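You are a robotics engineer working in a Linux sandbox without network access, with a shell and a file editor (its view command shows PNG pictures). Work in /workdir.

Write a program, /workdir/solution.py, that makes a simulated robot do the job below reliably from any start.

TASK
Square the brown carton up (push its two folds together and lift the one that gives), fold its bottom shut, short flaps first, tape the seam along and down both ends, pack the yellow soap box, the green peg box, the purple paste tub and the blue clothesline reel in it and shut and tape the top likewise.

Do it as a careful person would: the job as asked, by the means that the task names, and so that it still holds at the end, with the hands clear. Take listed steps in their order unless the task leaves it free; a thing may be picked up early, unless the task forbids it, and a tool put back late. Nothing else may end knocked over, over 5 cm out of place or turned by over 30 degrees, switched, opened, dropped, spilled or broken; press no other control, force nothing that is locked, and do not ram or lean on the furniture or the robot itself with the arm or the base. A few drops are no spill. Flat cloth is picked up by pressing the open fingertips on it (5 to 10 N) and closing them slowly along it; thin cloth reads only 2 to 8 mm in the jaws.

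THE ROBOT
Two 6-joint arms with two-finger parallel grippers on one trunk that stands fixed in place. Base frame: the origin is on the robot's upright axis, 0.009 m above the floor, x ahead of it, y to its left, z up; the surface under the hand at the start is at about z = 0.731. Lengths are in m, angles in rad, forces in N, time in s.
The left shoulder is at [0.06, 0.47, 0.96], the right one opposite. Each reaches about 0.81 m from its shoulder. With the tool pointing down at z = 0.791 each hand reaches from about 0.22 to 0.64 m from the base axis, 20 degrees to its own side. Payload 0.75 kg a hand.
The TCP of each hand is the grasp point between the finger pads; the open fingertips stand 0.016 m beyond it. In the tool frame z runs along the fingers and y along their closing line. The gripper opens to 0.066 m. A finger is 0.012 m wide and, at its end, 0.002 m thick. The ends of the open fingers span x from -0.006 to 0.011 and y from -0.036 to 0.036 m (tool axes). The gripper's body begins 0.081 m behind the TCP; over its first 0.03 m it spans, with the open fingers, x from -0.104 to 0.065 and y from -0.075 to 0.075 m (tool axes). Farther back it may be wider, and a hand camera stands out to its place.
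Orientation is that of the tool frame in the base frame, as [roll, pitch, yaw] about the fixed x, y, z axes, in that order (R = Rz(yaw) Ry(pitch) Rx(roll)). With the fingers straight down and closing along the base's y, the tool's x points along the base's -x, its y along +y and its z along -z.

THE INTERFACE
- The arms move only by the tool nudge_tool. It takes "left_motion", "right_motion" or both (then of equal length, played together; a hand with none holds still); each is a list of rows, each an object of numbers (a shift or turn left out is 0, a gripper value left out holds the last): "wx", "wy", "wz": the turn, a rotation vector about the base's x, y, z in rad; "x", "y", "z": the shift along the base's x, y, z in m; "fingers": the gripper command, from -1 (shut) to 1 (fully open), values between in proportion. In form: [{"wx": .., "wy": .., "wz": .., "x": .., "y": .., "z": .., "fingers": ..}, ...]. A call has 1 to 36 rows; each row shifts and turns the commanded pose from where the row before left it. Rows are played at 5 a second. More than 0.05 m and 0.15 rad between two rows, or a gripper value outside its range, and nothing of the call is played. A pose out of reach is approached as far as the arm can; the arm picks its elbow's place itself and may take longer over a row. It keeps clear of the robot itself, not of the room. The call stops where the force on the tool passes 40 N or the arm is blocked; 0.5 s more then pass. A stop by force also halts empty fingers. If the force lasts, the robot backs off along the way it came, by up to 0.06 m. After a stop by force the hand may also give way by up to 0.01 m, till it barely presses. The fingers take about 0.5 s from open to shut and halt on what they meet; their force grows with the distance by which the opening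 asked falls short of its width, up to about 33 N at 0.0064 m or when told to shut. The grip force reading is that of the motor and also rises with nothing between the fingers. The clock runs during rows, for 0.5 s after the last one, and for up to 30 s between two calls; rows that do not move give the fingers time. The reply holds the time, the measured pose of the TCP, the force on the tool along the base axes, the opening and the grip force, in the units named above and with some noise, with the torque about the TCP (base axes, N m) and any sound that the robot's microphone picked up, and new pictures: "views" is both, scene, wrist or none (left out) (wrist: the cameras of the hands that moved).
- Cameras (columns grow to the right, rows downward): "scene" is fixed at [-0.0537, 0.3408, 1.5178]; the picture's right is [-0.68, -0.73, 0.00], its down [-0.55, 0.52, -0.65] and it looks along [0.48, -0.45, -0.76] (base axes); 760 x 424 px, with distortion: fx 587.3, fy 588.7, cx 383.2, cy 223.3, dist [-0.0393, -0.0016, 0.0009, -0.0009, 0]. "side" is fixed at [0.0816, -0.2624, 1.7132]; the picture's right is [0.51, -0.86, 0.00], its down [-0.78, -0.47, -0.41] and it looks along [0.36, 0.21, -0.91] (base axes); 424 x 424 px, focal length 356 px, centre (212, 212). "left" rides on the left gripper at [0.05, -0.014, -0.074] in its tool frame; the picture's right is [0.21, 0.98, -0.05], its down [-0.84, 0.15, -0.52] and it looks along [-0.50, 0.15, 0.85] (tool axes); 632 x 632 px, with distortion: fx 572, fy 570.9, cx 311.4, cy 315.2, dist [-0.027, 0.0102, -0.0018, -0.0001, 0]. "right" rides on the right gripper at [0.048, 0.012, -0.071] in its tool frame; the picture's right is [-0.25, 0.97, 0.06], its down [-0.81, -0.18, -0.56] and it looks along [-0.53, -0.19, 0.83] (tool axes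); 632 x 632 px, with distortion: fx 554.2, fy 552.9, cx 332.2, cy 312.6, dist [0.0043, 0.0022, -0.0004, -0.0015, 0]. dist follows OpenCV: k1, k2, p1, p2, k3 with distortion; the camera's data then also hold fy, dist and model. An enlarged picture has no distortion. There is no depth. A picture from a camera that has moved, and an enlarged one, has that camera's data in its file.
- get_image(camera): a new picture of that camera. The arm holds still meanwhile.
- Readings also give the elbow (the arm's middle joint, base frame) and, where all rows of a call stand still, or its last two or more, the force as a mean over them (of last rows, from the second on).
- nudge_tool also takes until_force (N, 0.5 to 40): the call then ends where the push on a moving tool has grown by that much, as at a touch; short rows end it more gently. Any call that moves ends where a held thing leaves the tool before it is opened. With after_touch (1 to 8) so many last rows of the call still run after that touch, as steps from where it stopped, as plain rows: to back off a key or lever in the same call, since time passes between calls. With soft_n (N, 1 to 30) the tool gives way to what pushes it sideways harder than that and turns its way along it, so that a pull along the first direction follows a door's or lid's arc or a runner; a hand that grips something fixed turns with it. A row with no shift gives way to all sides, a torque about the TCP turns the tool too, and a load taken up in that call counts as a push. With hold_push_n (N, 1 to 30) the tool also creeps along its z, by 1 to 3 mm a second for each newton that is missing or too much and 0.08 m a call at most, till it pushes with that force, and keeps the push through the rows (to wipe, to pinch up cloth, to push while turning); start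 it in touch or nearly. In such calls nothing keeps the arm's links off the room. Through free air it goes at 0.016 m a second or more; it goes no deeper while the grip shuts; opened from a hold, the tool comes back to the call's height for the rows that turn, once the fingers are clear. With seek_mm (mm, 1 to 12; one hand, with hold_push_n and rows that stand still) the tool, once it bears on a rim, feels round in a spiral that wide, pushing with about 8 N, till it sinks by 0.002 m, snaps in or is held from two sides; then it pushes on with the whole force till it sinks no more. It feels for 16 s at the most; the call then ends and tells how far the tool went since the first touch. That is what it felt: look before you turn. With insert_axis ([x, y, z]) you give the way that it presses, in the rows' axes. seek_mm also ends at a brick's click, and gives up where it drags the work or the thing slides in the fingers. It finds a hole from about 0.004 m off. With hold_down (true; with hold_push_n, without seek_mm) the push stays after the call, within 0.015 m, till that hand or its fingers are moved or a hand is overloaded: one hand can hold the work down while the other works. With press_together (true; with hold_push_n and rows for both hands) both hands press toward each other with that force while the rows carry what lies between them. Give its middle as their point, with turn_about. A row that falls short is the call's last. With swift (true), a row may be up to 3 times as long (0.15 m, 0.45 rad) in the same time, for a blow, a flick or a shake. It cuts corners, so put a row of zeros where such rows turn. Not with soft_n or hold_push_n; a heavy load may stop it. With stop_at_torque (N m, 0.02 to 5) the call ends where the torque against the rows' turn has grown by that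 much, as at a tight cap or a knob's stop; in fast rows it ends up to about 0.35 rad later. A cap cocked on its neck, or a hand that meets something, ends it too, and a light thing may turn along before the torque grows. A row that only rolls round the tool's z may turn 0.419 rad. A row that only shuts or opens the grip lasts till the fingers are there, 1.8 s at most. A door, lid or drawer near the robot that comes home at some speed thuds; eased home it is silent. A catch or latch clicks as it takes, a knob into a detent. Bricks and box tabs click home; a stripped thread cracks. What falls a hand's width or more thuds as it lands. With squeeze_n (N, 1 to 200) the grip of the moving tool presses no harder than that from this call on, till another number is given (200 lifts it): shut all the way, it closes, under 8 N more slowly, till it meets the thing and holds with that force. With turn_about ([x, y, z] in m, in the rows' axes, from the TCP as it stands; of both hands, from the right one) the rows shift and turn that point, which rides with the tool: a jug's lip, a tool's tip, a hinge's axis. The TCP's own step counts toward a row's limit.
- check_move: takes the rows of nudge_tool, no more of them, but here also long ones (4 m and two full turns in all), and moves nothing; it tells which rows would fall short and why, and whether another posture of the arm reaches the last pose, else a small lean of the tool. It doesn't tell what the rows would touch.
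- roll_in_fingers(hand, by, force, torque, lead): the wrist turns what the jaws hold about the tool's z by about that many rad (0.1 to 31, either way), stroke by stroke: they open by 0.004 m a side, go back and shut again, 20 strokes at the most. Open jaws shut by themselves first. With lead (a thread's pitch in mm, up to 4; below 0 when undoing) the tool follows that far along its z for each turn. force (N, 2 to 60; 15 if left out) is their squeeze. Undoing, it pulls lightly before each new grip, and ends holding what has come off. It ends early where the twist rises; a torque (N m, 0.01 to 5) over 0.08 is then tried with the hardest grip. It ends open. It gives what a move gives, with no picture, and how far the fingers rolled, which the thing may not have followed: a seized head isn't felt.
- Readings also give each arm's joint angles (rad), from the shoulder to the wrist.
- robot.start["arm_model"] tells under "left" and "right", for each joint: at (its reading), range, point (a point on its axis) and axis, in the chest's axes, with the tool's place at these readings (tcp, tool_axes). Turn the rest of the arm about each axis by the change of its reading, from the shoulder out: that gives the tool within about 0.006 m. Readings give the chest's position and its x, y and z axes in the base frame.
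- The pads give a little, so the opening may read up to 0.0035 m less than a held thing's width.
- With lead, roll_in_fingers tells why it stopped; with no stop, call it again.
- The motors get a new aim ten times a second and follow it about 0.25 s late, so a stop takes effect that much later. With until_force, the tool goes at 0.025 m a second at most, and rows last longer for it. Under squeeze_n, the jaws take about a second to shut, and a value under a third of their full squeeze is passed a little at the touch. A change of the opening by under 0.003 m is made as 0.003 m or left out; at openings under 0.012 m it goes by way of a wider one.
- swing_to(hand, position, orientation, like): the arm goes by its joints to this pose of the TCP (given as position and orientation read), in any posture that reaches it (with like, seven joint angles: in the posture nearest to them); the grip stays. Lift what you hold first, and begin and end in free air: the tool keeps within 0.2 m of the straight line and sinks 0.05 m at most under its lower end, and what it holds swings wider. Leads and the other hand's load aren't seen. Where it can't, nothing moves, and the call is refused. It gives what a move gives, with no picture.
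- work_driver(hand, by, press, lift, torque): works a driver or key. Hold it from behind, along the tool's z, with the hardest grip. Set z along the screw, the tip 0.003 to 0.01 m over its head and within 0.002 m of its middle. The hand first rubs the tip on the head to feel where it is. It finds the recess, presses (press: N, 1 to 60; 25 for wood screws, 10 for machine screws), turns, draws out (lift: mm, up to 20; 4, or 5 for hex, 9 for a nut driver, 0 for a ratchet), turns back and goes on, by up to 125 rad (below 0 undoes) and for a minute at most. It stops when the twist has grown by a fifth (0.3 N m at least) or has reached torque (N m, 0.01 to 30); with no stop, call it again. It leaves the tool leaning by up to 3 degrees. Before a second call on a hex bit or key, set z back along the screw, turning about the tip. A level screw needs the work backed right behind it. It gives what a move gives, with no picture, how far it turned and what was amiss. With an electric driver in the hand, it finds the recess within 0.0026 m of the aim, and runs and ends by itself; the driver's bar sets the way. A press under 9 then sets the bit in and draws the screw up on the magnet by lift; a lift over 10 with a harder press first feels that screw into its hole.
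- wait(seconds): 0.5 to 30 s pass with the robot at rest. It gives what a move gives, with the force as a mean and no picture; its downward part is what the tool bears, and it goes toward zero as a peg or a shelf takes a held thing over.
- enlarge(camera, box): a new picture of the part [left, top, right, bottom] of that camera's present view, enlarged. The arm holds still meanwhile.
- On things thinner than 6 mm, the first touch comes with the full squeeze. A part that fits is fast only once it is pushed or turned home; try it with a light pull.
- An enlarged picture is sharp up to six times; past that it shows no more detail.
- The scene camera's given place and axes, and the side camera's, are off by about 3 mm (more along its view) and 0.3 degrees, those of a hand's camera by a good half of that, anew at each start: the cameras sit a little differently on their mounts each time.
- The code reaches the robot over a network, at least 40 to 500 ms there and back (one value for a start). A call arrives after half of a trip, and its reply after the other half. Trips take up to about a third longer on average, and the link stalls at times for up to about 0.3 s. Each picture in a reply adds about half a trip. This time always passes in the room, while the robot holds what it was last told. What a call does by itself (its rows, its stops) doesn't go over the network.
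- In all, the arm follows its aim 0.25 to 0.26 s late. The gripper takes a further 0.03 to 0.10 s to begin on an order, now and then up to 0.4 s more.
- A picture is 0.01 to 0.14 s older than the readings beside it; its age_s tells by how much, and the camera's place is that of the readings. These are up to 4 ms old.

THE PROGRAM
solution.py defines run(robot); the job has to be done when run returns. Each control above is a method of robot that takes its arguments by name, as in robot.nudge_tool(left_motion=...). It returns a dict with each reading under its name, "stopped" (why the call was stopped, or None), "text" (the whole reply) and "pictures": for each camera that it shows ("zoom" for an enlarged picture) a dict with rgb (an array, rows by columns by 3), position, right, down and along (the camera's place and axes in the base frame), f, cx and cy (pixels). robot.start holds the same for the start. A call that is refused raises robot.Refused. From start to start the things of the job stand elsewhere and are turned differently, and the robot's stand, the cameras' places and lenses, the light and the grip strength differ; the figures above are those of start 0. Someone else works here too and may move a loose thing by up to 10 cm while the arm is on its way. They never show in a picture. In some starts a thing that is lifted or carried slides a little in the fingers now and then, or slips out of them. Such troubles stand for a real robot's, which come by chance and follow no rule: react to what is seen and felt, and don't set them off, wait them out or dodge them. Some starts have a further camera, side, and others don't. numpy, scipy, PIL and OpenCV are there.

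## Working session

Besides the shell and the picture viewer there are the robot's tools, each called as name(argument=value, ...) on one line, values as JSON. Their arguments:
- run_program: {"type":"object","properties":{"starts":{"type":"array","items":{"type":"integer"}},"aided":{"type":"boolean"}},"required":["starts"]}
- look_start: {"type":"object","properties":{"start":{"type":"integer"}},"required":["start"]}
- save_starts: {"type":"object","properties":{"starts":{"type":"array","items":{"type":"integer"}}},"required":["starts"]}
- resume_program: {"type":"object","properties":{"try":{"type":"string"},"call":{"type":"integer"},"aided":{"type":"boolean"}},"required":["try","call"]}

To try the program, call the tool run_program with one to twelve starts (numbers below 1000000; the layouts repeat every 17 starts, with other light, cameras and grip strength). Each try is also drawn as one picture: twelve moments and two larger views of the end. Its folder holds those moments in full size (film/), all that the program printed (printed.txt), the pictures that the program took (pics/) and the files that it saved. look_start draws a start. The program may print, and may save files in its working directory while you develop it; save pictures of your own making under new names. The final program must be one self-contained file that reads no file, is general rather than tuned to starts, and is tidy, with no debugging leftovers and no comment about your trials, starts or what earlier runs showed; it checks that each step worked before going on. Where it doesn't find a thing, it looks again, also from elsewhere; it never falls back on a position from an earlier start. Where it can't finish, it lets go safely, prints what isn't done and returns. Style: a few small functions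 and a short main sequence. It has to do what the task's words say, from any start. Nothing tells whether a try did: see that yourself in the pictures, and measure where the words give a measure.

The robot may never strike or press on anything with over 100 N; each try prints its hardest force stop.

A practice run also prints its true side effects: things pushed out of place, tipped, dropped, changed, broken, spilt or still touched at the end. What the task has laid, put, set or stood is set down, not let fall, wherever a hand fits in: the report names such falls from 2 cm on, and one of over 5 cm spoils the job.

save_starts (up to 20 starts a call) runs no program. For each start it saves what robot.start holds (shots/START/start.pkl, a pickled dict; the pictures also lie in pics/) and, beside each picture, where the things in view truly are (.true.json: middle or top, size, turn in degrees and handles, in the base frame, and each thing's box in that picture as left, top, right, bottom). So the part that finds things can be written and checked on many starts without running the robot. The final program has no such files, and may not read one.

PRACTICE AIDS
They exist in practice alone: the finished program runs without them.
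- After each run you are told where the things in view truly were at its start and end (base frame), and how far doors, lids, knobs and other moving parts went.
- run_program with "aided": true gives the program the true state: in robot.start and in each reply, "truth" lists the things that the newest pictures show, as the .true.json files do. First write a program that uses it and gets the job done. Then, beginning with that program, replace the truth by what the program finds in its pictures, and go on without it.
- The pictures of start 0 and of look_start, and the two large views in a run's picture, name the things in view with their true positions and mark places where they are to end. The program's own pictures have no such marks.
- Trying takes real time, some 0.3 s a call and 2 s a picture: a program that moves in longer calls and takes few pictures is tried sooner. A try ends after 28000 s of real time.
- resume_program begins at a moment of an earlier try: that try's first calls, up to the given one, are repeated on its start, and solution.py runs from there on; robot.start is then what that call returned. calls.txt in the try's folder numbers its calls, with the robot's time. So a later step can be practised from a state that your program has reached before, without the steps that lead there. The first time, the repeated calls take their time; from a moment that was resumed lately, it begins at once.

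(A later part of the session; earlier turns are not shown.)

```bash
cd /workdir && ls && cat dev/core.py
```

```text
dev
pics
runs
shots
solution.py
start0
import itertools

import cv2
import numpy as np
from scipy import ndimage, optimize
from scipy.spatial.transform import Rotation

# ---------------------------------------------------------------- geometry

X, Y, Z = np.eye(3)
HANDS = ('left', 'right')


class Failed(Exception):
    """A step could not be done or did not work."""


def vec(*values):
    return np.array(values, float)


def unit(v):
    return np.asarray(v, float) / np.linalg.norm(v, axis=-1, keepdims=True)


def rot(axis, degrees):
    return Rotation.from_rotvec(unit(axis) * np.radians(degrees)).as_matrix()


def rotvec(R):
    return Rotation.from_matrix(R).as_rotvec()


def pose(p=(0, 0, 0), R=np.eye(3)):
    """4 x 4 transforms from positions and rotations."""
    T = np.zeros(np.broadcast_shapes(np.shape(p)[:-1], np.shape(R)[:-2]) + (4, 4))
    T[..., :3, :3], T[..., :3, 3], T[..., 3, 3] = R, p, 1
    return T


def place(T, points):
    return np.asarray(points, float) @ T[:3, :3].T + T[:3, 3]


def aim(azimuth, down, roll=0):
    """Tool axes with the fingers toward `azimuth` and `down` degrees below level; at roll 0 its x is underneath."""
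    return rot(Z, azimuth) @ rot(Y, 90 + down) @ rot(Z, roll)


def tip_at(p, R):
    """The tool pose that has the fingertips at p."""
    return pose(np.asarray(p, float) - .016 * R[:, 2], R)


def blend(A, B, s):
    """Poses at the fractions s of the straight way from A to B."""
    s = np.asarray(s, float)[:, None]
    turn = Rotation.from_rotvec(s * rotvec(B[:3, :3] @ A[:3, :3].T)).as_matrix()
    return pose(A[:3, 3] + s * (B[:3, 3] - A[:3, 3]), turn @ A[:3, :3])


def block(T, low, high):
    """An obstacle: the box between two corners, given in the frame T."""
    return T @ pose((vec(*low) + high) / 2), (vec(*high) - low) / 2


def block_distance(points, blocks):
    """Signed distance from each point to the nearest block."""
    best = np.full(points.shape[:-1], 1.)
    for T, half in blocks:
        d = np.abs((points - T[:3, 3]) @ T[:3, :3]) - half
        best = np.minimum(best, np.linalg.norm(np.maximum(d, 0), axis=-1) + np.minimum(d.max(-1), 0))
    return best


# ---------------------------------------------------------------- arms

UPPER, FORE, HAND, CRANK = .3058, .3, .1998, .1966
LIMITS = np.array([[-3., -1.78, .12, -3., -1.79, -3.], [3., 1.19, 3.05, 3., 2.15, 3.]])
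FRICTION = vec(.005, .0085, .0085, .0016, .0025, .004)
SOFTNESS = vec(.0125, .006, .006, .0125, .0125, .035)
PALM = np.array([[x, y, -.098, .021] for x in (-.012, .012) for y in (-.056, -.02, .02, .056)]
                + [[x, y, -.09, .012] for x in (-.018, .018) for y in (-.068, .068)]
                + [[-.092, 0, -.112, .033], [-.05, 0, -.125, .025], [0, 0, -.135, .038], [0, 0, -.17, .036]])
FINGER = np.array([[0, .002, .011, .005], [0, .005, -.002, .009], [0, .007, -.02, .014],
                   [-.015, .009, -.043, .016], [.015, .009, -.043, .016], [0, .008, -.068, .02]])


def turn_about(axis, angles):
    return Rotation.from_rotvec(np.reshape(angles, (-1, 1)) * axis).as_matrix().reshape(np.shape(angles) + (3, 3))


class Arm:
    """Kinematics, droop and outline of one arm, and where it was last sent."""

    def __init__(self, name):
        self.name = name
        self.side = 1 if name == 'left' else -1
        self.shoulder = vec(.06, .47 * self.side, .96)
        self.signs = vec(-self.side, 1, 1, -self.side, 1, -self.side)
        self.q = self.sent = None
        self.offset, self.lead = np.zeros(6), np.zeros(6)
        self.opening, self.push, self.push_at = .066, np.zeros(3), .016 * Z
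        self.load, self.mass, self.mass_at = np.zeros((0, 4)), 0., np.zeros(3)

    def links(self, q):
        """Tool pose, elbow and wrist at the joint angles q."""
        base = turn_about(Z, q[..., 0])
        elbow = self.shoulder + UPPER * (base @ turn_about(Y, q[..., 1] + CRANK))[..., 2]
        fore = base @ turn_about(Y, q[..., 1] + q[..., 2])
        wrist = elbow + FORE * fore[..., 2]
        R = fore @ turn_about(Z, q[..., 3]) @ turn_about(Y, q[..., 4]) @ turn_about(Z, q[..., 5])
        return pose(wrist + HAND * R[..., 2], R), elbow, wrist

    def tool(self, q=None):
        return self.links(self.q if q is None else q)[0]

    def postures(self, T):
        """Both wrist postures for each tool pose; NaN where it is out of reach."""
        d = T[..., :3, 3] - HAND * T[..., :3, 2] - self.shoulder
        r = np.linalg.norm(d, axis=-1)
        near = np.clip(r, .1, UPPER + FORE - .004)
        waist, slope = np.arctan2(d[..., 1], d[..., 0]), np.arccos(d[..., 2] / r)
        upper = slope - np.arccos((UPPER ** 2 + near ** 2 - FORE ** 2) / (2 * UPPER * near)) - CRANK
        fore = slope + np.arccos((FORE ** 2 + near ** 2 - UPPER ** 2) / (2 * FORE * near))
        M = np.swapaxes(turn_about(Z, waist) @ turn_about(Y, fore), -1, -2) @ T[..., :3, :3]
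        bend = np.where(r == near, np.arccos(np.clip(M[..., 2, 2], -1, 1)), np.nan)
        return np.stack([np.stack([waist, upper, fore - upper, np.arctan2(s * M[..., 1, 2], s * M[..., 0, 2]), s * bend,
                                   np.arctan2(s * M[..., 2, 1], -s * M[..., 2, 0])], -1) for s in (1, -1)], -2)

    def trace(self, poses, q):
        """The joint path that follows the poses without a jump from q on, or None."""
        options = self.postures(poses)
        if np.isnan(options).any():
            return None
        path = []
        for pair in options:
            steps = (pair - q + np.pi) % (2 * np.pi) - np.pi
            q = q + steps[np.argmin(np.abs(steps).sum(1))]
            path.append(q)
        path = np.array(path)
        return path if (path > LIMITS[0]).all() and (path < LIMITS[1]).all() else None

    def droop(self, q):
        """How far the soft joints yield to the weight of the arm and its load, and to its push."""
        T, elbow, wrist = self.links(q + 1e-5 * np.eye(7, 6))
        own = .027 * elbow[:, 2] + .033 * wrist[:, 2] + .007 * T[:, 2, 2]
        work = 9.81 * self.mass * T[:, 2] @ np.r_[self.mass_at, 1] + T[:, :3] @ np.r_[self.push_at, 1] @ self.push
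        return ((own[6] - own[:6]) + SOFTNESS * (work[6] - work[:6])) / 1e-5

    def balls(self, q, opening=None):
        """Centres and radii of balls that cover the fingers, the hand, its load and the arm."""
        half = (self.opening if opening is None else opening) / 2
        fingers = [(FINGER + [0, half, 0, 0]) * [1, s, 1, 1] for s in (1, -1)]
        local = np.vstack(fingers + [PALM, [[.052, -.013 * self.side, -.078, .016]], self.load])
        T, elbow, wrist = self.links(np.atleast_2d(q))
        centres = np.einsum('nij,kj->nki', T[:, :3, :3], local[:, :3]) + T[:, None, :3, 3]
        s = np.linspace(0, 1, 7)[:, None]
        limbs = [wrist[:, None] * (1 - s) + elbow[:, None] * s, elbow[:, None] * (1 - s[1:4]) + self.shoulder * s[1:4]]
        return np.concatenate([centres] + limbs, 1), np.r_[local[:, 3], np.full(10, .04)]


def gap(balls, blocks, other=None):
    """Least clearance, at each point of a path, from the blocks and from the other arm's balls."""
    centres, radii = balls
    least = (block_distance(centres, blocks) - radii).min(1)
    if other is not None:
        apart = np.linalg.norm(centres[:, :, None] - other[0][:, None], axis=-1) - radii[:, None] - other[1]
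        least = np.minimum(least, apart.min((1, 2)) - .01)
    return least


def fine(strokes):
    """Cuts the hands' equally long lists of poses into short steps; also gives the indices of the corners."""
    out = {hand: [poses[0][None]] for hand, poses in strokes.items()}
    corners = [0]
    for i in range(1, len(next(iter(strokes.values())))):
        size = max(max(np.linalg.norm(s[i][:3, 3] - s[i - 1][:3, 3]) / .012,
                       np.linalg.norm(rotvec(s[i][:3, :3] @ s[i - 1][:3, :3].T)) / .06) for s in strokes.values())
        n = int(size) + 1
        for hand, s in strokes.items():
            out[hand].append(blend(s[i - 1], s[i], np.arange(1, n + 1) / n))
        corners.append(corners[-1] + n)
    return {hand: np.concatenate(parts) for hand, parts in out.items()}, corners


class Motion:
    """Plans and plays the motions of both arms."""

    def __init__(self, robot):
        self.robot = robot
        self.reply = robot.start
        self.arms = {hand: Arm(hand) for hand in HANDS}
        self.random = np.random.default_rng(0)
        for hand in HANDS:
            self.resync(hand)

    def call(self, name, **arguments):
        reply = getattr(self.robot, name)(**arguments)
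        if 'left_position' in reply:
            self.reply = reply
        return reply

    def reading(self, hand):
        return pose(self.reply[hand + '_position'], Rotation.from_euler('xyz', self.reply[hand + '_orientation']).as_matrix())

    def joints(self, hand):
        """The true joint angles: the readings corrected by the motors' offsets."""
        arm = self.arms[hand]
        return np.delete(self.reply[hand + '_joint angles'], 2) * arm.signs + arm.offset

    def measured(self, hand):
        return self.arms[hand].tool(self.joints(hand))

    def force(self, hand):
        return vec(*self.reply[hand + '_ft_force'])

    def width(self, hand):
        return self.reply[hand + '_grip_width']

    def tool(self, hand):
        return self.arms[hand].tool()

    def other(self, hand):
        arm = self.arms[HANDS[hand == 'left']]
        return arm.balls(arm.q)

    def resync(self, hand):
        """After a stop the arm's command is where it was measured."""
        arm = self.arms[hand]
        arm.q, arm.sent, arm.lead, arm.push = self.joints(hand), self.reading(hand), np.zeros(6), np.zeros(3)

    def play(self, paths, corners=None, speed=.2, grip=None, push=None, **options):
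        """Plays equally long joint paths, leading them by the joints' droop and friction. False if it was stopped."""
        cost = 1e-6
        for hand, path in paths.items():
            T = self.arms[hand].tool(path)
            turn = np.linalg.norm(rotvec(T[1:, :3, :3] @ np.swapaxes(T[:-1, :3, :3], 1, 2)), axis=1)
            shift = np.linalg.norm(np.diff(T[:, :3, 3], axis=0), axis=1)
            cost = np.maximum(cost, np.max([shift / min(speed / 5, .034), turn / min(speed * 1.2, .1),
                                            np.abs(np.diff(path, axis=0)).max(1) / .12], 0))
        pushes = {hand: (self.arms[hand].push, (push or {}).get(hand, self.arms[hand].push)) for hand in paths}
        cost = np.maximum(cost, max(np.linalg.norm(b - a) for a, b in pushes.values()) / 2.5 / len(cost))
        clock = np.r_[0, np.cumsum(cost)]
        marks = clock[[0, -1] if corners is None else corners]
        ticks = np.concatenate([np.linspace(a, b, int(b - a) + 2)[1:] for a, b in zip(marks, marks[1:])])
        for part in np.array_split(ticks, (len(ticks) + 35) // 36):
            rows = {hand + '_motion': [] for hand in paths}
            for (hand, path), tick in itertools.product(paths.items(), part):
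                self.arms[hand].push = np.average(pushes[hand], 0, (clock[-1] - tick, tick))
                q = np.array([np.interp(tick, clock, joint) for joint in path.T])
                rows[hand + '_motion'].append(self.row(hand, q, (grip or {}).get(hand)))
            reply = self.call('nudge_tool', **rows, **options)
            if reply['stopped'] or 'out of reach' in reply['text']:
                for hand in paths:
                    self.resync(hand)
                return False
        return True

    def row(self, hand, q, opening):
        """The row of nudge_tool that takes the arm on to q."""
        arm = self.arms[hand]
        arm.lead = np.clip(arm.lead + .7 * (q - arm.q), -FRICTION, FRICTION)
        T = arm.tool(q - arm.offset - arm.droop(q) + arm.lead)
        values = np.r_[T[:3, 3] - arm.sent[:3, 3], rotvec(T[:3, :3] @ arm.sent[:3, :3].T)]
        row = dict(zip(('x', 'y', 'z', 'wx', 'wy', 'wz'), map(float, values)))
        arm.q, arm.sent = q, T
        if opening is not None:
            arm.opening, row['fingers'] = opening, float(np.clip(opening / .033 - 1, -1, 1))
        return row

    def move(self, strokes, speed=.12, **options):
        """Straight moves through the given poses, both hands in step. False if it was stopped."""
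        count = max(map(len, strokes.values()))
        poses, corners = fine({hand: [self.tool(hand), *s] + [s[-1]] * (count - len(s)) for hand, s in strokes.items()})
        paths = {hand: self.arms[hand].trace(poses[hand], self.arms[hand].q) for hand in poses}
        if any(path is None for path in paths.values()):
            raise Failed('a pose is out of reach')
        return self.play(paths, corners, speed, **options)

    def press(self, push, **options):
        """Changes the forces with which the hands push where they stand."""
        return self.move({hand: [self.tool(hand)] for hand in push}, push=push, **options)

    def grip(self, openings, **options):
        rows = {hand + '_motion': [self.row(hand, self.arms[hand].q, w) for _ in range(3)] for hand, w in openings.items()}
        self.call('nudge_tool', **rows, **options)

    def choose(self, hand, candidates, blocks, opening=None, other=None, enough=.025):
        """Of (cost, stroke) pairs, the stroke that the arm follows best; gives its cost, poses and joint path."""
        arm, best = self.arms[hand], (np.inf, None, None)
        for cost, stroke in sorted(candidates, key=lambda c: c[0]):
            if cost >= best[0]:
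                break
            poses = fine({hand: stroke})[0][hand]
            for q in arm.postures(poses[0]):
                path = arm.trace(poses, q)
                if path is None:
                    continue
                total = (cost + 20 * max(0, .15 - np.min([path - LIMITS[0], LIMITS[1] - path]))
                         + 4 * max(0, np.abs(np.diff(path, axis=0)).max(initial=0) - .2) + .05 * np.abs(q - arm.q).max()
                         + 100 * max(0, np.linalg.norm(arm.links(path)[2] - arm.shoulder, axis=1).max() - .58))
                if total < best[0]:
                    total += 200 * max(0, enough - gap(arm.balls(path, opening), blocks, other).min())
                if total < best[0]:
                    best = total, stroke, path
        return best

    def route(self, hand, goal, blocks):
        """A joint path to the posture `goal` that keeps clear of the blocks and of the other arm."""
        arm, other = self.arms[hand], self.other(hand)
        ends = np.array([arm.q, goal])
        spare = gap(arm.balls(ends), blocks, other)

        def line(a, b):
            return np.linspace(a, b, int(np.max(np.abs(b - a) / vec(.03, .03, .04, .08, .08, .1))) + 2)

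        def free(a, b):
            path = line(a, b)
            away = np.abs((path[:, None] - ends) * vec(1, 1, 1, .4, .4, .4)).max(2)
            needed = np.minimum(.03, (spare - .003 + .06 * away).min(1))
            return all((gap(arm.balls(path[k::4]), blocks, other) > needed[k::4]).all() for k in (0, 2, 1, 3) if k < len(path))

        trees = [[(arm.q,)], [(goal,)]]
        chain = (arm.q, goal) if free(arm.q, goal) else None
        for attempt in range(1500):
            if chain:
                return np.concatenate([line(a, b) for a, b in zip(chain, chain[1:])])
            grown, far = trees[attempt % 2], trees[1 - attempt % 2]
            q = ends[0] + np.repeat(self.random.random(2), 3) * (ends[1] - ends[0]) - vec(0, .3, .1, 0, 0, 0)
            q = np.clip(q + self.random.normal(size=6) * vec(.2, .2, .2, .3, .4, .3) * min(2.5, .5 + attempt / 80), *LIMITS)
            branch = min(grown, key=lambda b: np.linalg.norm(b[-1] - q) + .3 * len(b))
            q = next((p for p in (q, (q + 2 * branch[-1]) / 3) if free(branch[-1], p)), None)
            if q is not None:
                grown.append(branch + (q,))
                twig = min(far, key=lambda b: np.linalg.norm(b[-1] - q))
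                if free(q, twig[-1]):
                    chain = (grown[-1] + twig[::-1])[::-1 if attempt % 2 else 1]
        raise Failed(f'the {hand} arm finds no free way')

    def travel(self, hand, goal, blocks, speed=.2):
        """Takes the arm through free air to the posture `goal`."""
        for _ in range(3):
            arrived = self.play({hand: self.route(hand, goal, blocks)}, speed=speed)
            if arrived and np.abs(self.joints(hand) - goal).max() < .8:
                return
            self.arms[hand].q = self.joints(hand)
        raise Failed(f'the {hand} arm does not get to its place')
```

```bash
cd /workdir && cat dev/dbg.py && cat solution.py && cat dev/dry.py && ls runs dev
```

```text
import pickle, os, json, time
from core import *
np.set_printoptions(precision=4,suppress=True,linewidth=220)
from lib import proj, rays, onz, imsave, load
class Dev(Motion):
    """Motion with logging, truth and resume state"""
    def __init__(s,robot,state=None):
        s.n=0; s.T={}; s.mem={}; s.verbose=True
        Motion.__init__(s,robot)
        if state:
            import glob
            run,n=state; f=glob.glob(f'/workdir/runs/{run}*/st/{n}.pkl')[0]
            d=pickle.load(open(f,'rb')); s.n=d['n']; s.T=d['T']; s.mem=d['mem']
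            for h in HANDS: s.arms[h].__dict__.update(d['arms'][h])
        else:
            for k in('scene','side'):
                c=robot.start['pictures'].get(k)
                if c: s.mem[k]={a:v for a,v in c.items() if a!='rgb'}; s.mem[k]['shape']=c['rgb'].shape[:2]
        s.upd(robot.start)
    def upd(s,r):
        for t in r.get('truth') or []: s.T[t.get('name','carton leaflet')]=dict(t,n=s.n)
    def save(s):
        os.makedirs('st',exist_ok=True)
        pickle.dump(dict(n=s.n,T=s.T,mem=s.mem,arms={h:a.__dict__ for h,a in s.arms.items()},reply={k:v for k,v in s.reply.items() if k!='pictures'}),open(f'st/{s.n}.pkl','wb'))
    def call(s,name,**k):
        r=Motion.call(s,name,**k); s.n+=1; s.upd(r); s.save()
        known=('t:','left_','right_','chest','left joints allow','right joints allow')
        ex=[l for l in r['text'].split('\n') if l and not l.startswith(known)] if name not in('get_image','enlarge') else []
        if ex or r.get('stopped'): print(f'   [{s.n}] TXT',r.get('stopped'),[e[:200] for e in ex])
        return r
    def show(s,tag='',hands=HANDS):
        for h in hands:
            M=s.measured(h); T=s.tool(h)
            print(f'[{s.n}] t={s.reply["t"]:.0f} {tag} {h[0]} p',M[:3,3].round(3),'e',np.round((M[:3,3]-T[:3,3])*1e3),'r',np.round(np.degrees(rotvec(M[:3,:3]@T[:3,:3].T)),1),'F',s.force(h),'w',s.width(h))
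    def pic(s,cam): return s.call('get_image',camera=cam)['pictures'][cam]
    def zoomat(s,cam,p,w=220):
        c=s.mem[cam]; H,W=c['shape']; h=w*H/W; u=proj(c,p)[0]; x=np.clip(u[0]-w/2,0,W-w); y=np.clip(u[1]-h/2,0,H-h)
        return s.call('enlarge',camera=cam,box=[int(v) for v in (x,y,x+w,y+h)])['pictures']['zoom']
    def carton(s,cam=None):
        if cam: s.pic(cam)
        o=[]
        for k,t in s.T.items():
            if t['n']!=s.n: continue
            if 'now' in t: o.append(f"{k[13:].replace(' flap','').replace(' bottom','B').replace(' top','T').replace(' wall','W')}={t['now']:.0f}")
            elif k in('brown carton',): o.append(f" c:{t.get('centre',t.get('top'))} y{t['yaw']} t{t.get('tilt')}")
        print('    ',s.n,' '.join(sorted(o)))
    def sync(s):
        for h,a in s.arms.items():
            T=a.tool(a.q-a.offset-a.droop(a.q))
            s.call('swing_to',hand=h,position=list(map(float,T[:3,3])),orientation=list(map(float,Rotation.from_matrix(T[:3,:3]).as_euler('xyz'))),like=list(map(float,np.insert(a.q*a.signs,2,0))))
            a.sent=T
    def room(s):
        """obstacles from truth"""
        zt=s.mem.setdefault('zt',s.T['brown carton']['foot_top_z'][0])
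        B=[block(np.eye(4),(0,-1.2,zt-.2),(1.5,1.2,zt)),block(np.eye(4),(-.3,-.62,.5),(.178,.62,.835))]
        for k in('yellow soap box','green peg box','purple paste tub','blue clothesline reel','goods board'):
            if k in s.T: t=s.T[k]; B.append((pose(t['centre'],rot(Z,t['yaw'])),vec(*t['size'])/2))
        if 'carton leaflet' not in s.T:
            c=s.T['brown carton']; s.T['carton leaflet']=dict(centre=vec(*c['centre'])+rot(Z,c['yaw']+90)@vec(.3,-.12,0),yaw=c['yaw'],size=[.42,.193,.265],n=-1)
        t=s.T['carton leaflet']; L=pose((*t['centre'][:2],zt),rot(Z,(t['yaw']+180)%180-90))
        B.append(block(L@pose((-t['size'][1]/2,0,0),rot(Y,np.degrees(np.arctan2(.14,.265)))),(0,-.21,0),(.02,.21,.3)))
        return B
    def goto(s,h,cands,extra=(),opening=None,enough=.0):
        """cands: pose | stroke | list of (cost,stroke)"""
        if isinstance(cands,np.ndarray): cands=[cands]
        if isinstance(cands[0],np.ndarray): cands=[(0,cands)]
        c,st,path=s.choose(h,cands,s.room(),opening,enough=enough)
        if path is None: raise Failed('unreachable '+h)
        print('   goto',h,'cand',[i for i,x in enumerate(cands) if x[1] is st],'cost',round(c,2),path[0].round(2),path[-1].round(2))
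        if opening is not None and opening!=s.arms[h].opening: s.grip({h:opening})
        s.travel(h,path[0],s.room()+list(extra)); return st
    def offsets(s,left,right):
        for h,o in (('left',left),('right',right)): s.arms[h].offset=np.radians(o); s.arms[h].q=s.joints(h)
    def resync(s,h):
        Motion.resync(s,h)
        if s.n: s.save()
    def tips(s,C):
        I=np.linalg.inv(C); return ' '.join(f"{h[0]}{(place(I@s.measured(h),(0,0,.016))*1e3).round()} F{(I[:3,:3]@s.force(h)).round()}" for h in HANDS).replace('. ',' ').replace('.]',']')
    def box(s,cam='side',tag='',quiet=False):
        """true box frame (x to top flaps, y to left wall, z to back wall; origin centre), wall angle"""
        if cam: s.pic(cam)
        nm=max(t['n'] for k,t in s.T.items() if k.startswith('brown'))
        T={k[13:]:t for k,t in s.T.items() if k.startswith('brown') and t['n']==nm}
        a=next((180-T[k]['now'] if k[0]=='b' else T[k]['now'] for k in('back wall','left wall','right wall') if k in T),s.mem.get('a',90))
        d=.17*vec(0,-np.cos(np.radians(a)),np.sin(np.radians(a))); mid=dict(front=-d/2,back=d/2,left=.12*Y,right=-.12*Y); A=[];B=[]
        for w,c in mid.items():
            for e,sg in(('top',1),('bottom',-1)):
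                k=f'{w} {e} flap'
                if k in T: A.append(c+X*sg*(.0505 if w in('front','back') else .0465)); B.append(T[k]['pivot'])
        if '' in T: A.append(-d/2-.002*Z); B.append(T['']['centre'])
        A=np.array(A);B=np.array(B); R=Rotation.align_vectors(B-B.mean(0),A-A.mean(0))[0].as_matrix(); M=pose(B.mean(0)-R@A.mean(0),R)
        s.mem['a']=a; fl=lambda e:' '.join(f"{w[0]}{T[f'{w} {e} flap']['now']:.0f}" for w in mid if f'{w} {e} flap' in T)
        if not quiet: print('  ',s.n,tag,'a',round(a,1),M[:3,3].round(3),'x',R[:,0].round(2),'y',R[:,1].round(2),*([] if all(abs(t['now'])<2 for k,t in T.items() if 'flap' in k) else ['B:',fl('bottom'),'T:',fl('top')]),'|',s.tips(pose(M[:3,3],rot(Z,np.degrees(np.arctan2(-R[0,1],R[1,1]))))))
        return M,a
import sys; sys.path.insert(0,'/workdir/dev')
from dbg import *
def run(robot):
    m=Dev(robot,('028',47)); C=m.mem['C']; B,a=m.box()
    def G(h,out,tilt,z): s=m.arms[h].side; return tip_at((0,.05+s*(.124+out),z),aim(-90*s,tilt,0))
    m.move(dict(left=[B@G('left',.003,28,.02)],right=[B@G('right',.003,28,.0)]),.04); m.box(tag='shifted')
    m.move({h:[B@G(h,.02,28,.01),B@G(h,.02,28,.015)] for h in HANDS},.05); m.box(tag='out')
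    m.move({h:[B@G(h,.003,28,.015)] for h in HANDS},.03); m.box(tag='at')
    m.press({h:-m.arms[h].side*5*B[:3,1] for h in HANDS}); m.box(tag='squeezed')
    m.call('wait',seconds=5); m.box(tag='wait')
    for dz in (.003,.006,.009,.012,.016,.02,.03,.05):
        m.move({h:[B@G(h,.003,28,.015+dz)] for h in HANDS},.02); m.box(tag=dz)
    m.call('wait',seconds=5); m.box(tag='wait')
"""dry.py START | dry.py START RUN CALL : kinematic dry run of solution.py"""
import sys,pickle,json,glob,runpy,os; sys.path.insert(0,'/workdir/dev')
from core import *
class Fake:
    class Refused(Exception): pass
    def __init__(s,n,st=None):
        s.start=pickle.load(open(f'/workdir/shots/{n}/start.pkl','rb')); T={}
        for f in glob.glob(f'/workdir/shots/{n}/pics/*.true.json'):
            t=json.load(open(f))
            for x in (t if isinstance(t,list) else t['things']): T[x['name']]=x
        s.start['truth']=list(T.values()); s.a={h:Arm(h) for h in HANDS}
        for h,a in s.a.items(): q=np.delete(s.start[h+'_joint angles'],2)*a.signs; a.q=q-a.droop(q); a.sent=a.tool()
        if st:
            d=pickle.load(open(glob.glob(f'/workdir/runs/{st[0]}*/st/{st[1]}.pkl')[0],'rb')); s.start.update(d['reply']); s.start['truth']=list(d['T'].values())
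            for h,a in s.a.items(): a.q=d['arms'][h]['q']-d['arms'][h]['offset']; a.sent=d['arms'][h]['sent']
        s.r=dict(s.start,text='',stopped=None)
    def out(s):
        for h,a in s.a.items():
            q=a.q+a.droop(a.q); T=a.tool(q); s.r[h+'_position']=T[:3,3]; s.r[h+'_orientation']=Rotation.from_matrix(T[:3,:3]).as_euler('xyz'); s.r[h+'_joint angles']=np.insert(q*a.signs,2,0)
        return dict(s.r)
    def nudge_tool(s,**k):
        for h,a in s.a.items():
            rows=k.get(h+'_motion',[]); assert len(rows)<=36
            for r in rows:
                d=vec(*[r.get(c,0) for c in 'xyz']); w=vec(*[r.get('w'+c,0) for c in 'xyz']); assert np.linalg.norm(d)<=.05 and np.linalg.norm(w)<=.15,(d,w)
                a.sent=pose(a.sent[:3,3]+d,Rotation.from_rotvec(w).as_matrix()@a.sent[:3,:3]); p=a.trace(a.sent[None],a.q)
                if p is not None: a.q=p[0]
                if 'fingers' in r: s.r[h+'_grip_width']=round((r['fingers']+1)*.033,4)
        s.r['t']+=.5+.2*max(len(k.get(h+'_motion',[])) for h in HANDS)
        return s.out()
    def swing_to(s,hand,position,orientation,like=None):
        a=s.a[hand]; a.sent=pose(position,Rotation.from_euler('xyz',orientation).as_matrix()); a.q=a.trace(a.sent[None],np.delete(like,2)*a.signs)[0]; return s.out()
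    def get_image(s,camera): return s.out()
    def wait(s,seconds): return s.out()
    def enlarge(s,camera,box): r=s.out(); r['pictures']=dict(zoom=r['pictures'][camera]); return r
os.makedirs('/tmp/dry',exist_ok=True); os.chdir('/tmp/dry')
runpy.run_path('/workdir/solution.py')['run'](Fake(int(sys.argv[1]),sys.argv[2:] or None))
dev:
__pycache__
calan.py
calfit.py
core.py
dbg.py
dry.py
lib.py
m
mont.py
sagfit.py

runs:
002_start0
003_start0
004_start0
005_start3
006_start16
007_start16
008_start16
009_start5
010_start5
011_start5
012_start5
013_start5
014_start5
015_start5
016_start5
017_start5
018_start1
018_start3
018_start5
019_start5
020_start5
021_start5
022_start5
023_start5
024_start5
025_start5
026_start5
027_start5
028_start5
029_start5
030_start5
```

```bash
cd /workdir && ls pics runs/030_start5 runs/030_start5/pics | head -80; cat runs/030_start5/printed.txt; cat runs/027_start5/calls.txt | cut -c1-120 | head -50; cat shots/5/pics/000_scene.true.json | head -c 5000
```

```text
pics:
a.png
b.png
layouts.png
m0.png
m1.png

runs/030_start5:
calls.txt
film
film.png
pics
printed.txt
solution.py
st

runs/030_start5/pics:
064_side.json
064_side.png
065_side.json
065_side.png
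067_side.json
067_side.png
069_side.json
069_side.png
072_side.json
072_side.png
074_side.json
074_side.png
076_side.json
076_side.png
079_side.json
079_side.png
081_side.json
081_side.png
083_side.json
083_side.png
085_side.json
085_side.png
087_side.json
087_side.png
089_side.json
089_side.png
091_side.json
091_side.png
094_side.json
094_side.png
096_side.json
096_side.png
   48  a 89.7 [ 0.422 -0.219  0.831] x [ 1.   -0.03  0.  ] y [ 0.03  1.   -0.  ] | l[  0 144   9] F[ 1 -1  2] r[  -2 -142   17] F[-2  1 -2]
   50 shifted a 95.1 [ 0.423 -0.175  0.831] x [ 1.   -0.04 -0.  ] y [ 0.04  1.   -0.  ] | l[ -1 132  20] F[ 5 -5 -3] r[   1 -121    0] F[ 1 -2  2]
   52 out a 91.9 [ 0.423 -0.18   0.831] x [ 1.   -0.04  0.  ] y [ 0.04  1.   -0.  ] | l[  0 156  13] F[ 5 -4 -4] r[   0 -132   14] F[ 4  0 -3]
   54 at a 92.3 [ 0.423 -0.176  0.831] x [ 1.   -0.04 -0.  ] y [ 0.04  1.   -0.  ] | l[  0 132  23] F[-4  4  2] r[  -0 -121   14] F[ 3 -1 -3]
   56 squeezed a 92.4 [ 0.423 -0.173  0.831] x [ 1.   -0.04 -0.  ] y [ 0.04  1.   -0.  ] | l[ -2 127  22] F[-2  6  0] r[  -1 -121   15] F[-1 -5 -1]
   58 wait a 92.4 [ 0.423 -0.173  0.831] x [ 1.   -0.04 -0.  ] y [ 0.04  1.   -0.  ] | l[ -2 127  23] F[-5  9  1] r[  -1 -121   15] F[-1 -5 -1]
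   60 0.003 a 92.4 [ 0.423 -0.173  0.831] x [ 1.   -0.04 -0.  ] y [0.04 1.   0.  ] | l[ -3 127  22] F[-1  5 -0] r[  -1 -121   17] F[ 2 -3 -2]
   62 0.006 a 92.4 [ 0.423 -0.173  0.831] x [ 1.   -0.04 -0.  ] y [0.04 1.   0.  ] | l[ -3 127  21] F[ 0  2 -4] r[  -1 -121   20] F[ 2 -4 -3]
   64 0.009 a 92.2 [ 0.423 -0.173  0.831] x [ 1.   -0.04 -0.  ] y [0.04 1.   0.  ] | l[ -3 127  26] F[ 4  2 -3] r[  -1 -121   23] F[ 2 -5 -3]
   66 0.012 a 92.1 [ 0.423 -0.173  0.831] x [ 1.   -0.04 -0.  ] y [0.04 1.   0.  ] | l[ -2 127  30] F[ 4  3 -4] r[  -1 -121   26] F[ 3 -5 -4]
   68 0.016 a 92.0 [ 0.423 -0.173  0.831] x [ 1.   -0.04 -0.  ] y [0.04 1.   0.  ] | l[ -2 127  34] F[ 2  2 -3] r[  -1 -120   31] F[ 3 -6 -2]
   70 0.02 a 92.0 [ 0.423 -0.173  0.831] x [ 1.   -0.04 -0.  ] y [0.04 1.   0.  ] | l[ -2 127  37] F[ 1  4 -4] r[  -1 -120   34] F[ 4 -5 -3]
   72 0.03 a 91.8 [ 0.423 -0.173  0.831] x [ 1.   -0.04 -0.  ] y [0.04 1.   0.  ] | l[ -3 128  47] F[ 1  3 -3] r[  -2 -120   44] F[ 3 -5 -3]
   74 0.05 a 91.7 [ 0.423 -0.174  0.831] x [ 1.   -0.04 -0.  ] y [0.04 1.   0.  ] | l[ -4 128  68] F[-0  3 -4] r[  -3 -120   63] F[-1 -5 -4]
   76 wait a 91.7 [ 0.423 -0.174  0.831] x [ 1.   -0.04 -0.  ] y [0.04 1.   0.  ] | l[ -4 128  67] F[ 0  3 -4] r[  -3 -120   64] F[-1 -4 -2]
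1 0.8 s swing_to
2 1.8 s swing_to
3 3.5 s nudge_tool
4 5.7 s nudge_tool
5 7.6 s nudge_tool
6 11.2 s nudge_tool
7 14.1 s nudge_tool
8 14.3 s get_image
9 16.1 s nudge_tool
10 16.3 s get_image
11 18.0 s nudge_tool
12 18.2 s get_image
13 21.0 s nudge_tool
14 21.3 s get_image
15 22.8 s nudge_tool
16 23.0 s get_image
17 26.3 s nudge_tool
18 26.5 s get_image
19 29.1 s nudge_tool
20 29.3 s get_image
21 60.1 s wait
22 60.3 s get_image
23 62.2 s nudge_tool
24 62.7 s get_image
25 66.3 s nudge_tool
26 66.5 s get_image
27 69.8 s nudge_tool
28 70.0 s get_image
29 100.9 s wait
30 131.6 s wait
31 131.8 s get_image
32 135.3 s nudge_tool
33 137.8 s nudge_tool
34 138.0 s get_image
35 139.7 s nudge_tool
36 143.8 s nudge_tool
37 145.4 s nudge_tool
38 150.3 s nudge_tool
39 151.9 s nudge_tool
40 153.3 s nudge_tool
41 153.5 s get_image
42 154.9 s nudge_tool
43 155.1 s get_image
44 157.0 s nudge_tool
45 157.2 s get_image
46 162.4 s nudge_tool
47 162.7 s get_image
48 164.9 s nudge_tool
49 165.2 s get_image
50 166.6 s nudge_tool
{"time_s": 0.0, "things": [{"name": "brown carton", "centre": [0.429, -0.085, 0.744], "size": [0.24, 0.101, 0.004], "yaw": -92.0, "tilt": 0, "foot_top_z": [0.742, 0.746]}, {"name": "yellow soap box", "centre": [0.455, 0.213, 0.772], "size": [0.088, 0.049, 0.033], "yaw": 85.0, "tilt": 0, "foot_top_z": [0.755, 0.788], "box": [313, 160, 340, 187]}, {"name": "brown carton inside", "top": [0.385, -0.084, 0.831], "size": [0.228, 0.158], "yaw": -92.0}, {"name": "green peg box", "centre": [0.558, 0.206, 0.774], "size": [0.098, 0.051, 0.037], "yaw": -37.0, "tilt": 0, "foot_top_z": [0.755, 0.792], "box": [343, 144, 382, 171]}, {"name": "purple paste tub", "centre": [0.629, 0.265, 0.774], "size": [0.049, 0.049, 0.037], "yaw": 51.0, "tilt": 0, "foot_top_z": [0.755, 0.792], "box": [368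, 126, 385, 146]}, {"name": "blue clothesline reel", "centre": [0.656, 0.163, 0.774], "size": [0.057, 0.057, 0.037], "yaw": 21.0, "tilt": 0, "foot_top_z": [0.755, 0.792], "box": [391, 144, 412, 169]}, {"name": "goods board", "centre": [0.553, 0.207, 0.749], "size": [0.166, 0.292, 0.013], "yaw": -85.0, "tilt": 0, "foot_top_z": [0.742, 0.755], "box": [300, 126, 422, 208]}, {"name": "brown carton left bottom flap", "centre": [0.341, -0.047, 0.751], "handles": [[0.305, -0.073, 0.752]], "moves": "turns", "axis": [-0.04, -1.0, 0.03], "pivot": [0.384, -0.049, 0.751], "now": 0.0, "shut_open": [90.0, 0.0], "box": [296, 234, 356, 303]}, {"name": "brown carton front bottom flap", "centre": [0.336, -0.082, 0.744], "handles": [[0.302, -0.042, 0.744]], "moves": "turns", "axis": [0.04, 1.0, 0.0], "pivot": [0.379, -0.084, 0.744], "now": 0.0, "shut_open": [90.0, 0.0], "box": [295, 247, 355, 334]}, {"name": "brown carton back bottom flap", "centre": [0.329, -0.252, 0.754], "handles": [[0.293, -0.289, 0.754]], "moves": "turns", "axis": [-0.04, -1.0, 0.0], "pivot": [0.373, -0.253, 0.754], "now": 0.0, "shut_open": [90.0, 0.0], "box": [319, 291, 403, 412]}, {"name": "brown carton left wall", "centre": [0.431, -0.05, 0.751], "moves": "turns", "axis": [-1.0, 0.04, 0.0], "pivot": [0.428, -0.135, 0.752], "now": 2.0, "shut_open": [90.0, 0.0], "box": [329, 219, 395, 289]}, {"name": "brown carton right bottom flap", "centre": [0.332, -0.287, 0.747], "handles": [[0.298, -0.258, 0.746]], "moves": "turns", "axis": [0.04, 1.0, -0.03], "pivot": [0.375, -0.289, 0.747], "now": -0.0, "shut_open": [90.0, 0.0], "box": [365, 392, 403, 411]}, {"name": "brown carton back wall", "centre": [0.423, -0.255, 0.754], "moves": "turns", "axis": [-1.0, 0.04, 0.0], "pivot": [0.419, -0.375, 0.752], "now": 178.0, "shut_open":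 [90.0, 0.0], "box": [355, 272, 451, 393]}, {"name": "brown carton left top flap", "centre": [0.52, -0.054, 0.751], "handles": [[0.555, -0.055, 0.751]], "moves": "turns", "axis": [0.04, 1.0, -0.03], "pivot": [0.477, -0.052, 0.751], "now": 0.0, "shut_open": [90.0, 0.0], "box": [365, 209, 428, 272]}, {"name": "brown carton front top flap", "centre": [0.523, -0.089, 0.744], "handles": [[0.558, -0.09, 0.744]], "moves": "turns", "axis": [-0.04, -1.0, 0.0], "pivot": [0.48, -0.087, 0.744], "now": 0.0, "shut_open": [90.0, 0.0], "box": [395, 209, 429, 274]}, {"name": "brown carton back top flap", "centre": [0.517, -0.259, 0.754], "handles": [[0.552, -0.26, 0.754]], "moves": "turns", "axis": [0.04, 1.0, 0.0], "pivot": [0.474, -0.257, 0.754], "now": 0.0, "shut_open": [90.0, 0.0], "box": [397, 259, 486, 368]}]}
```

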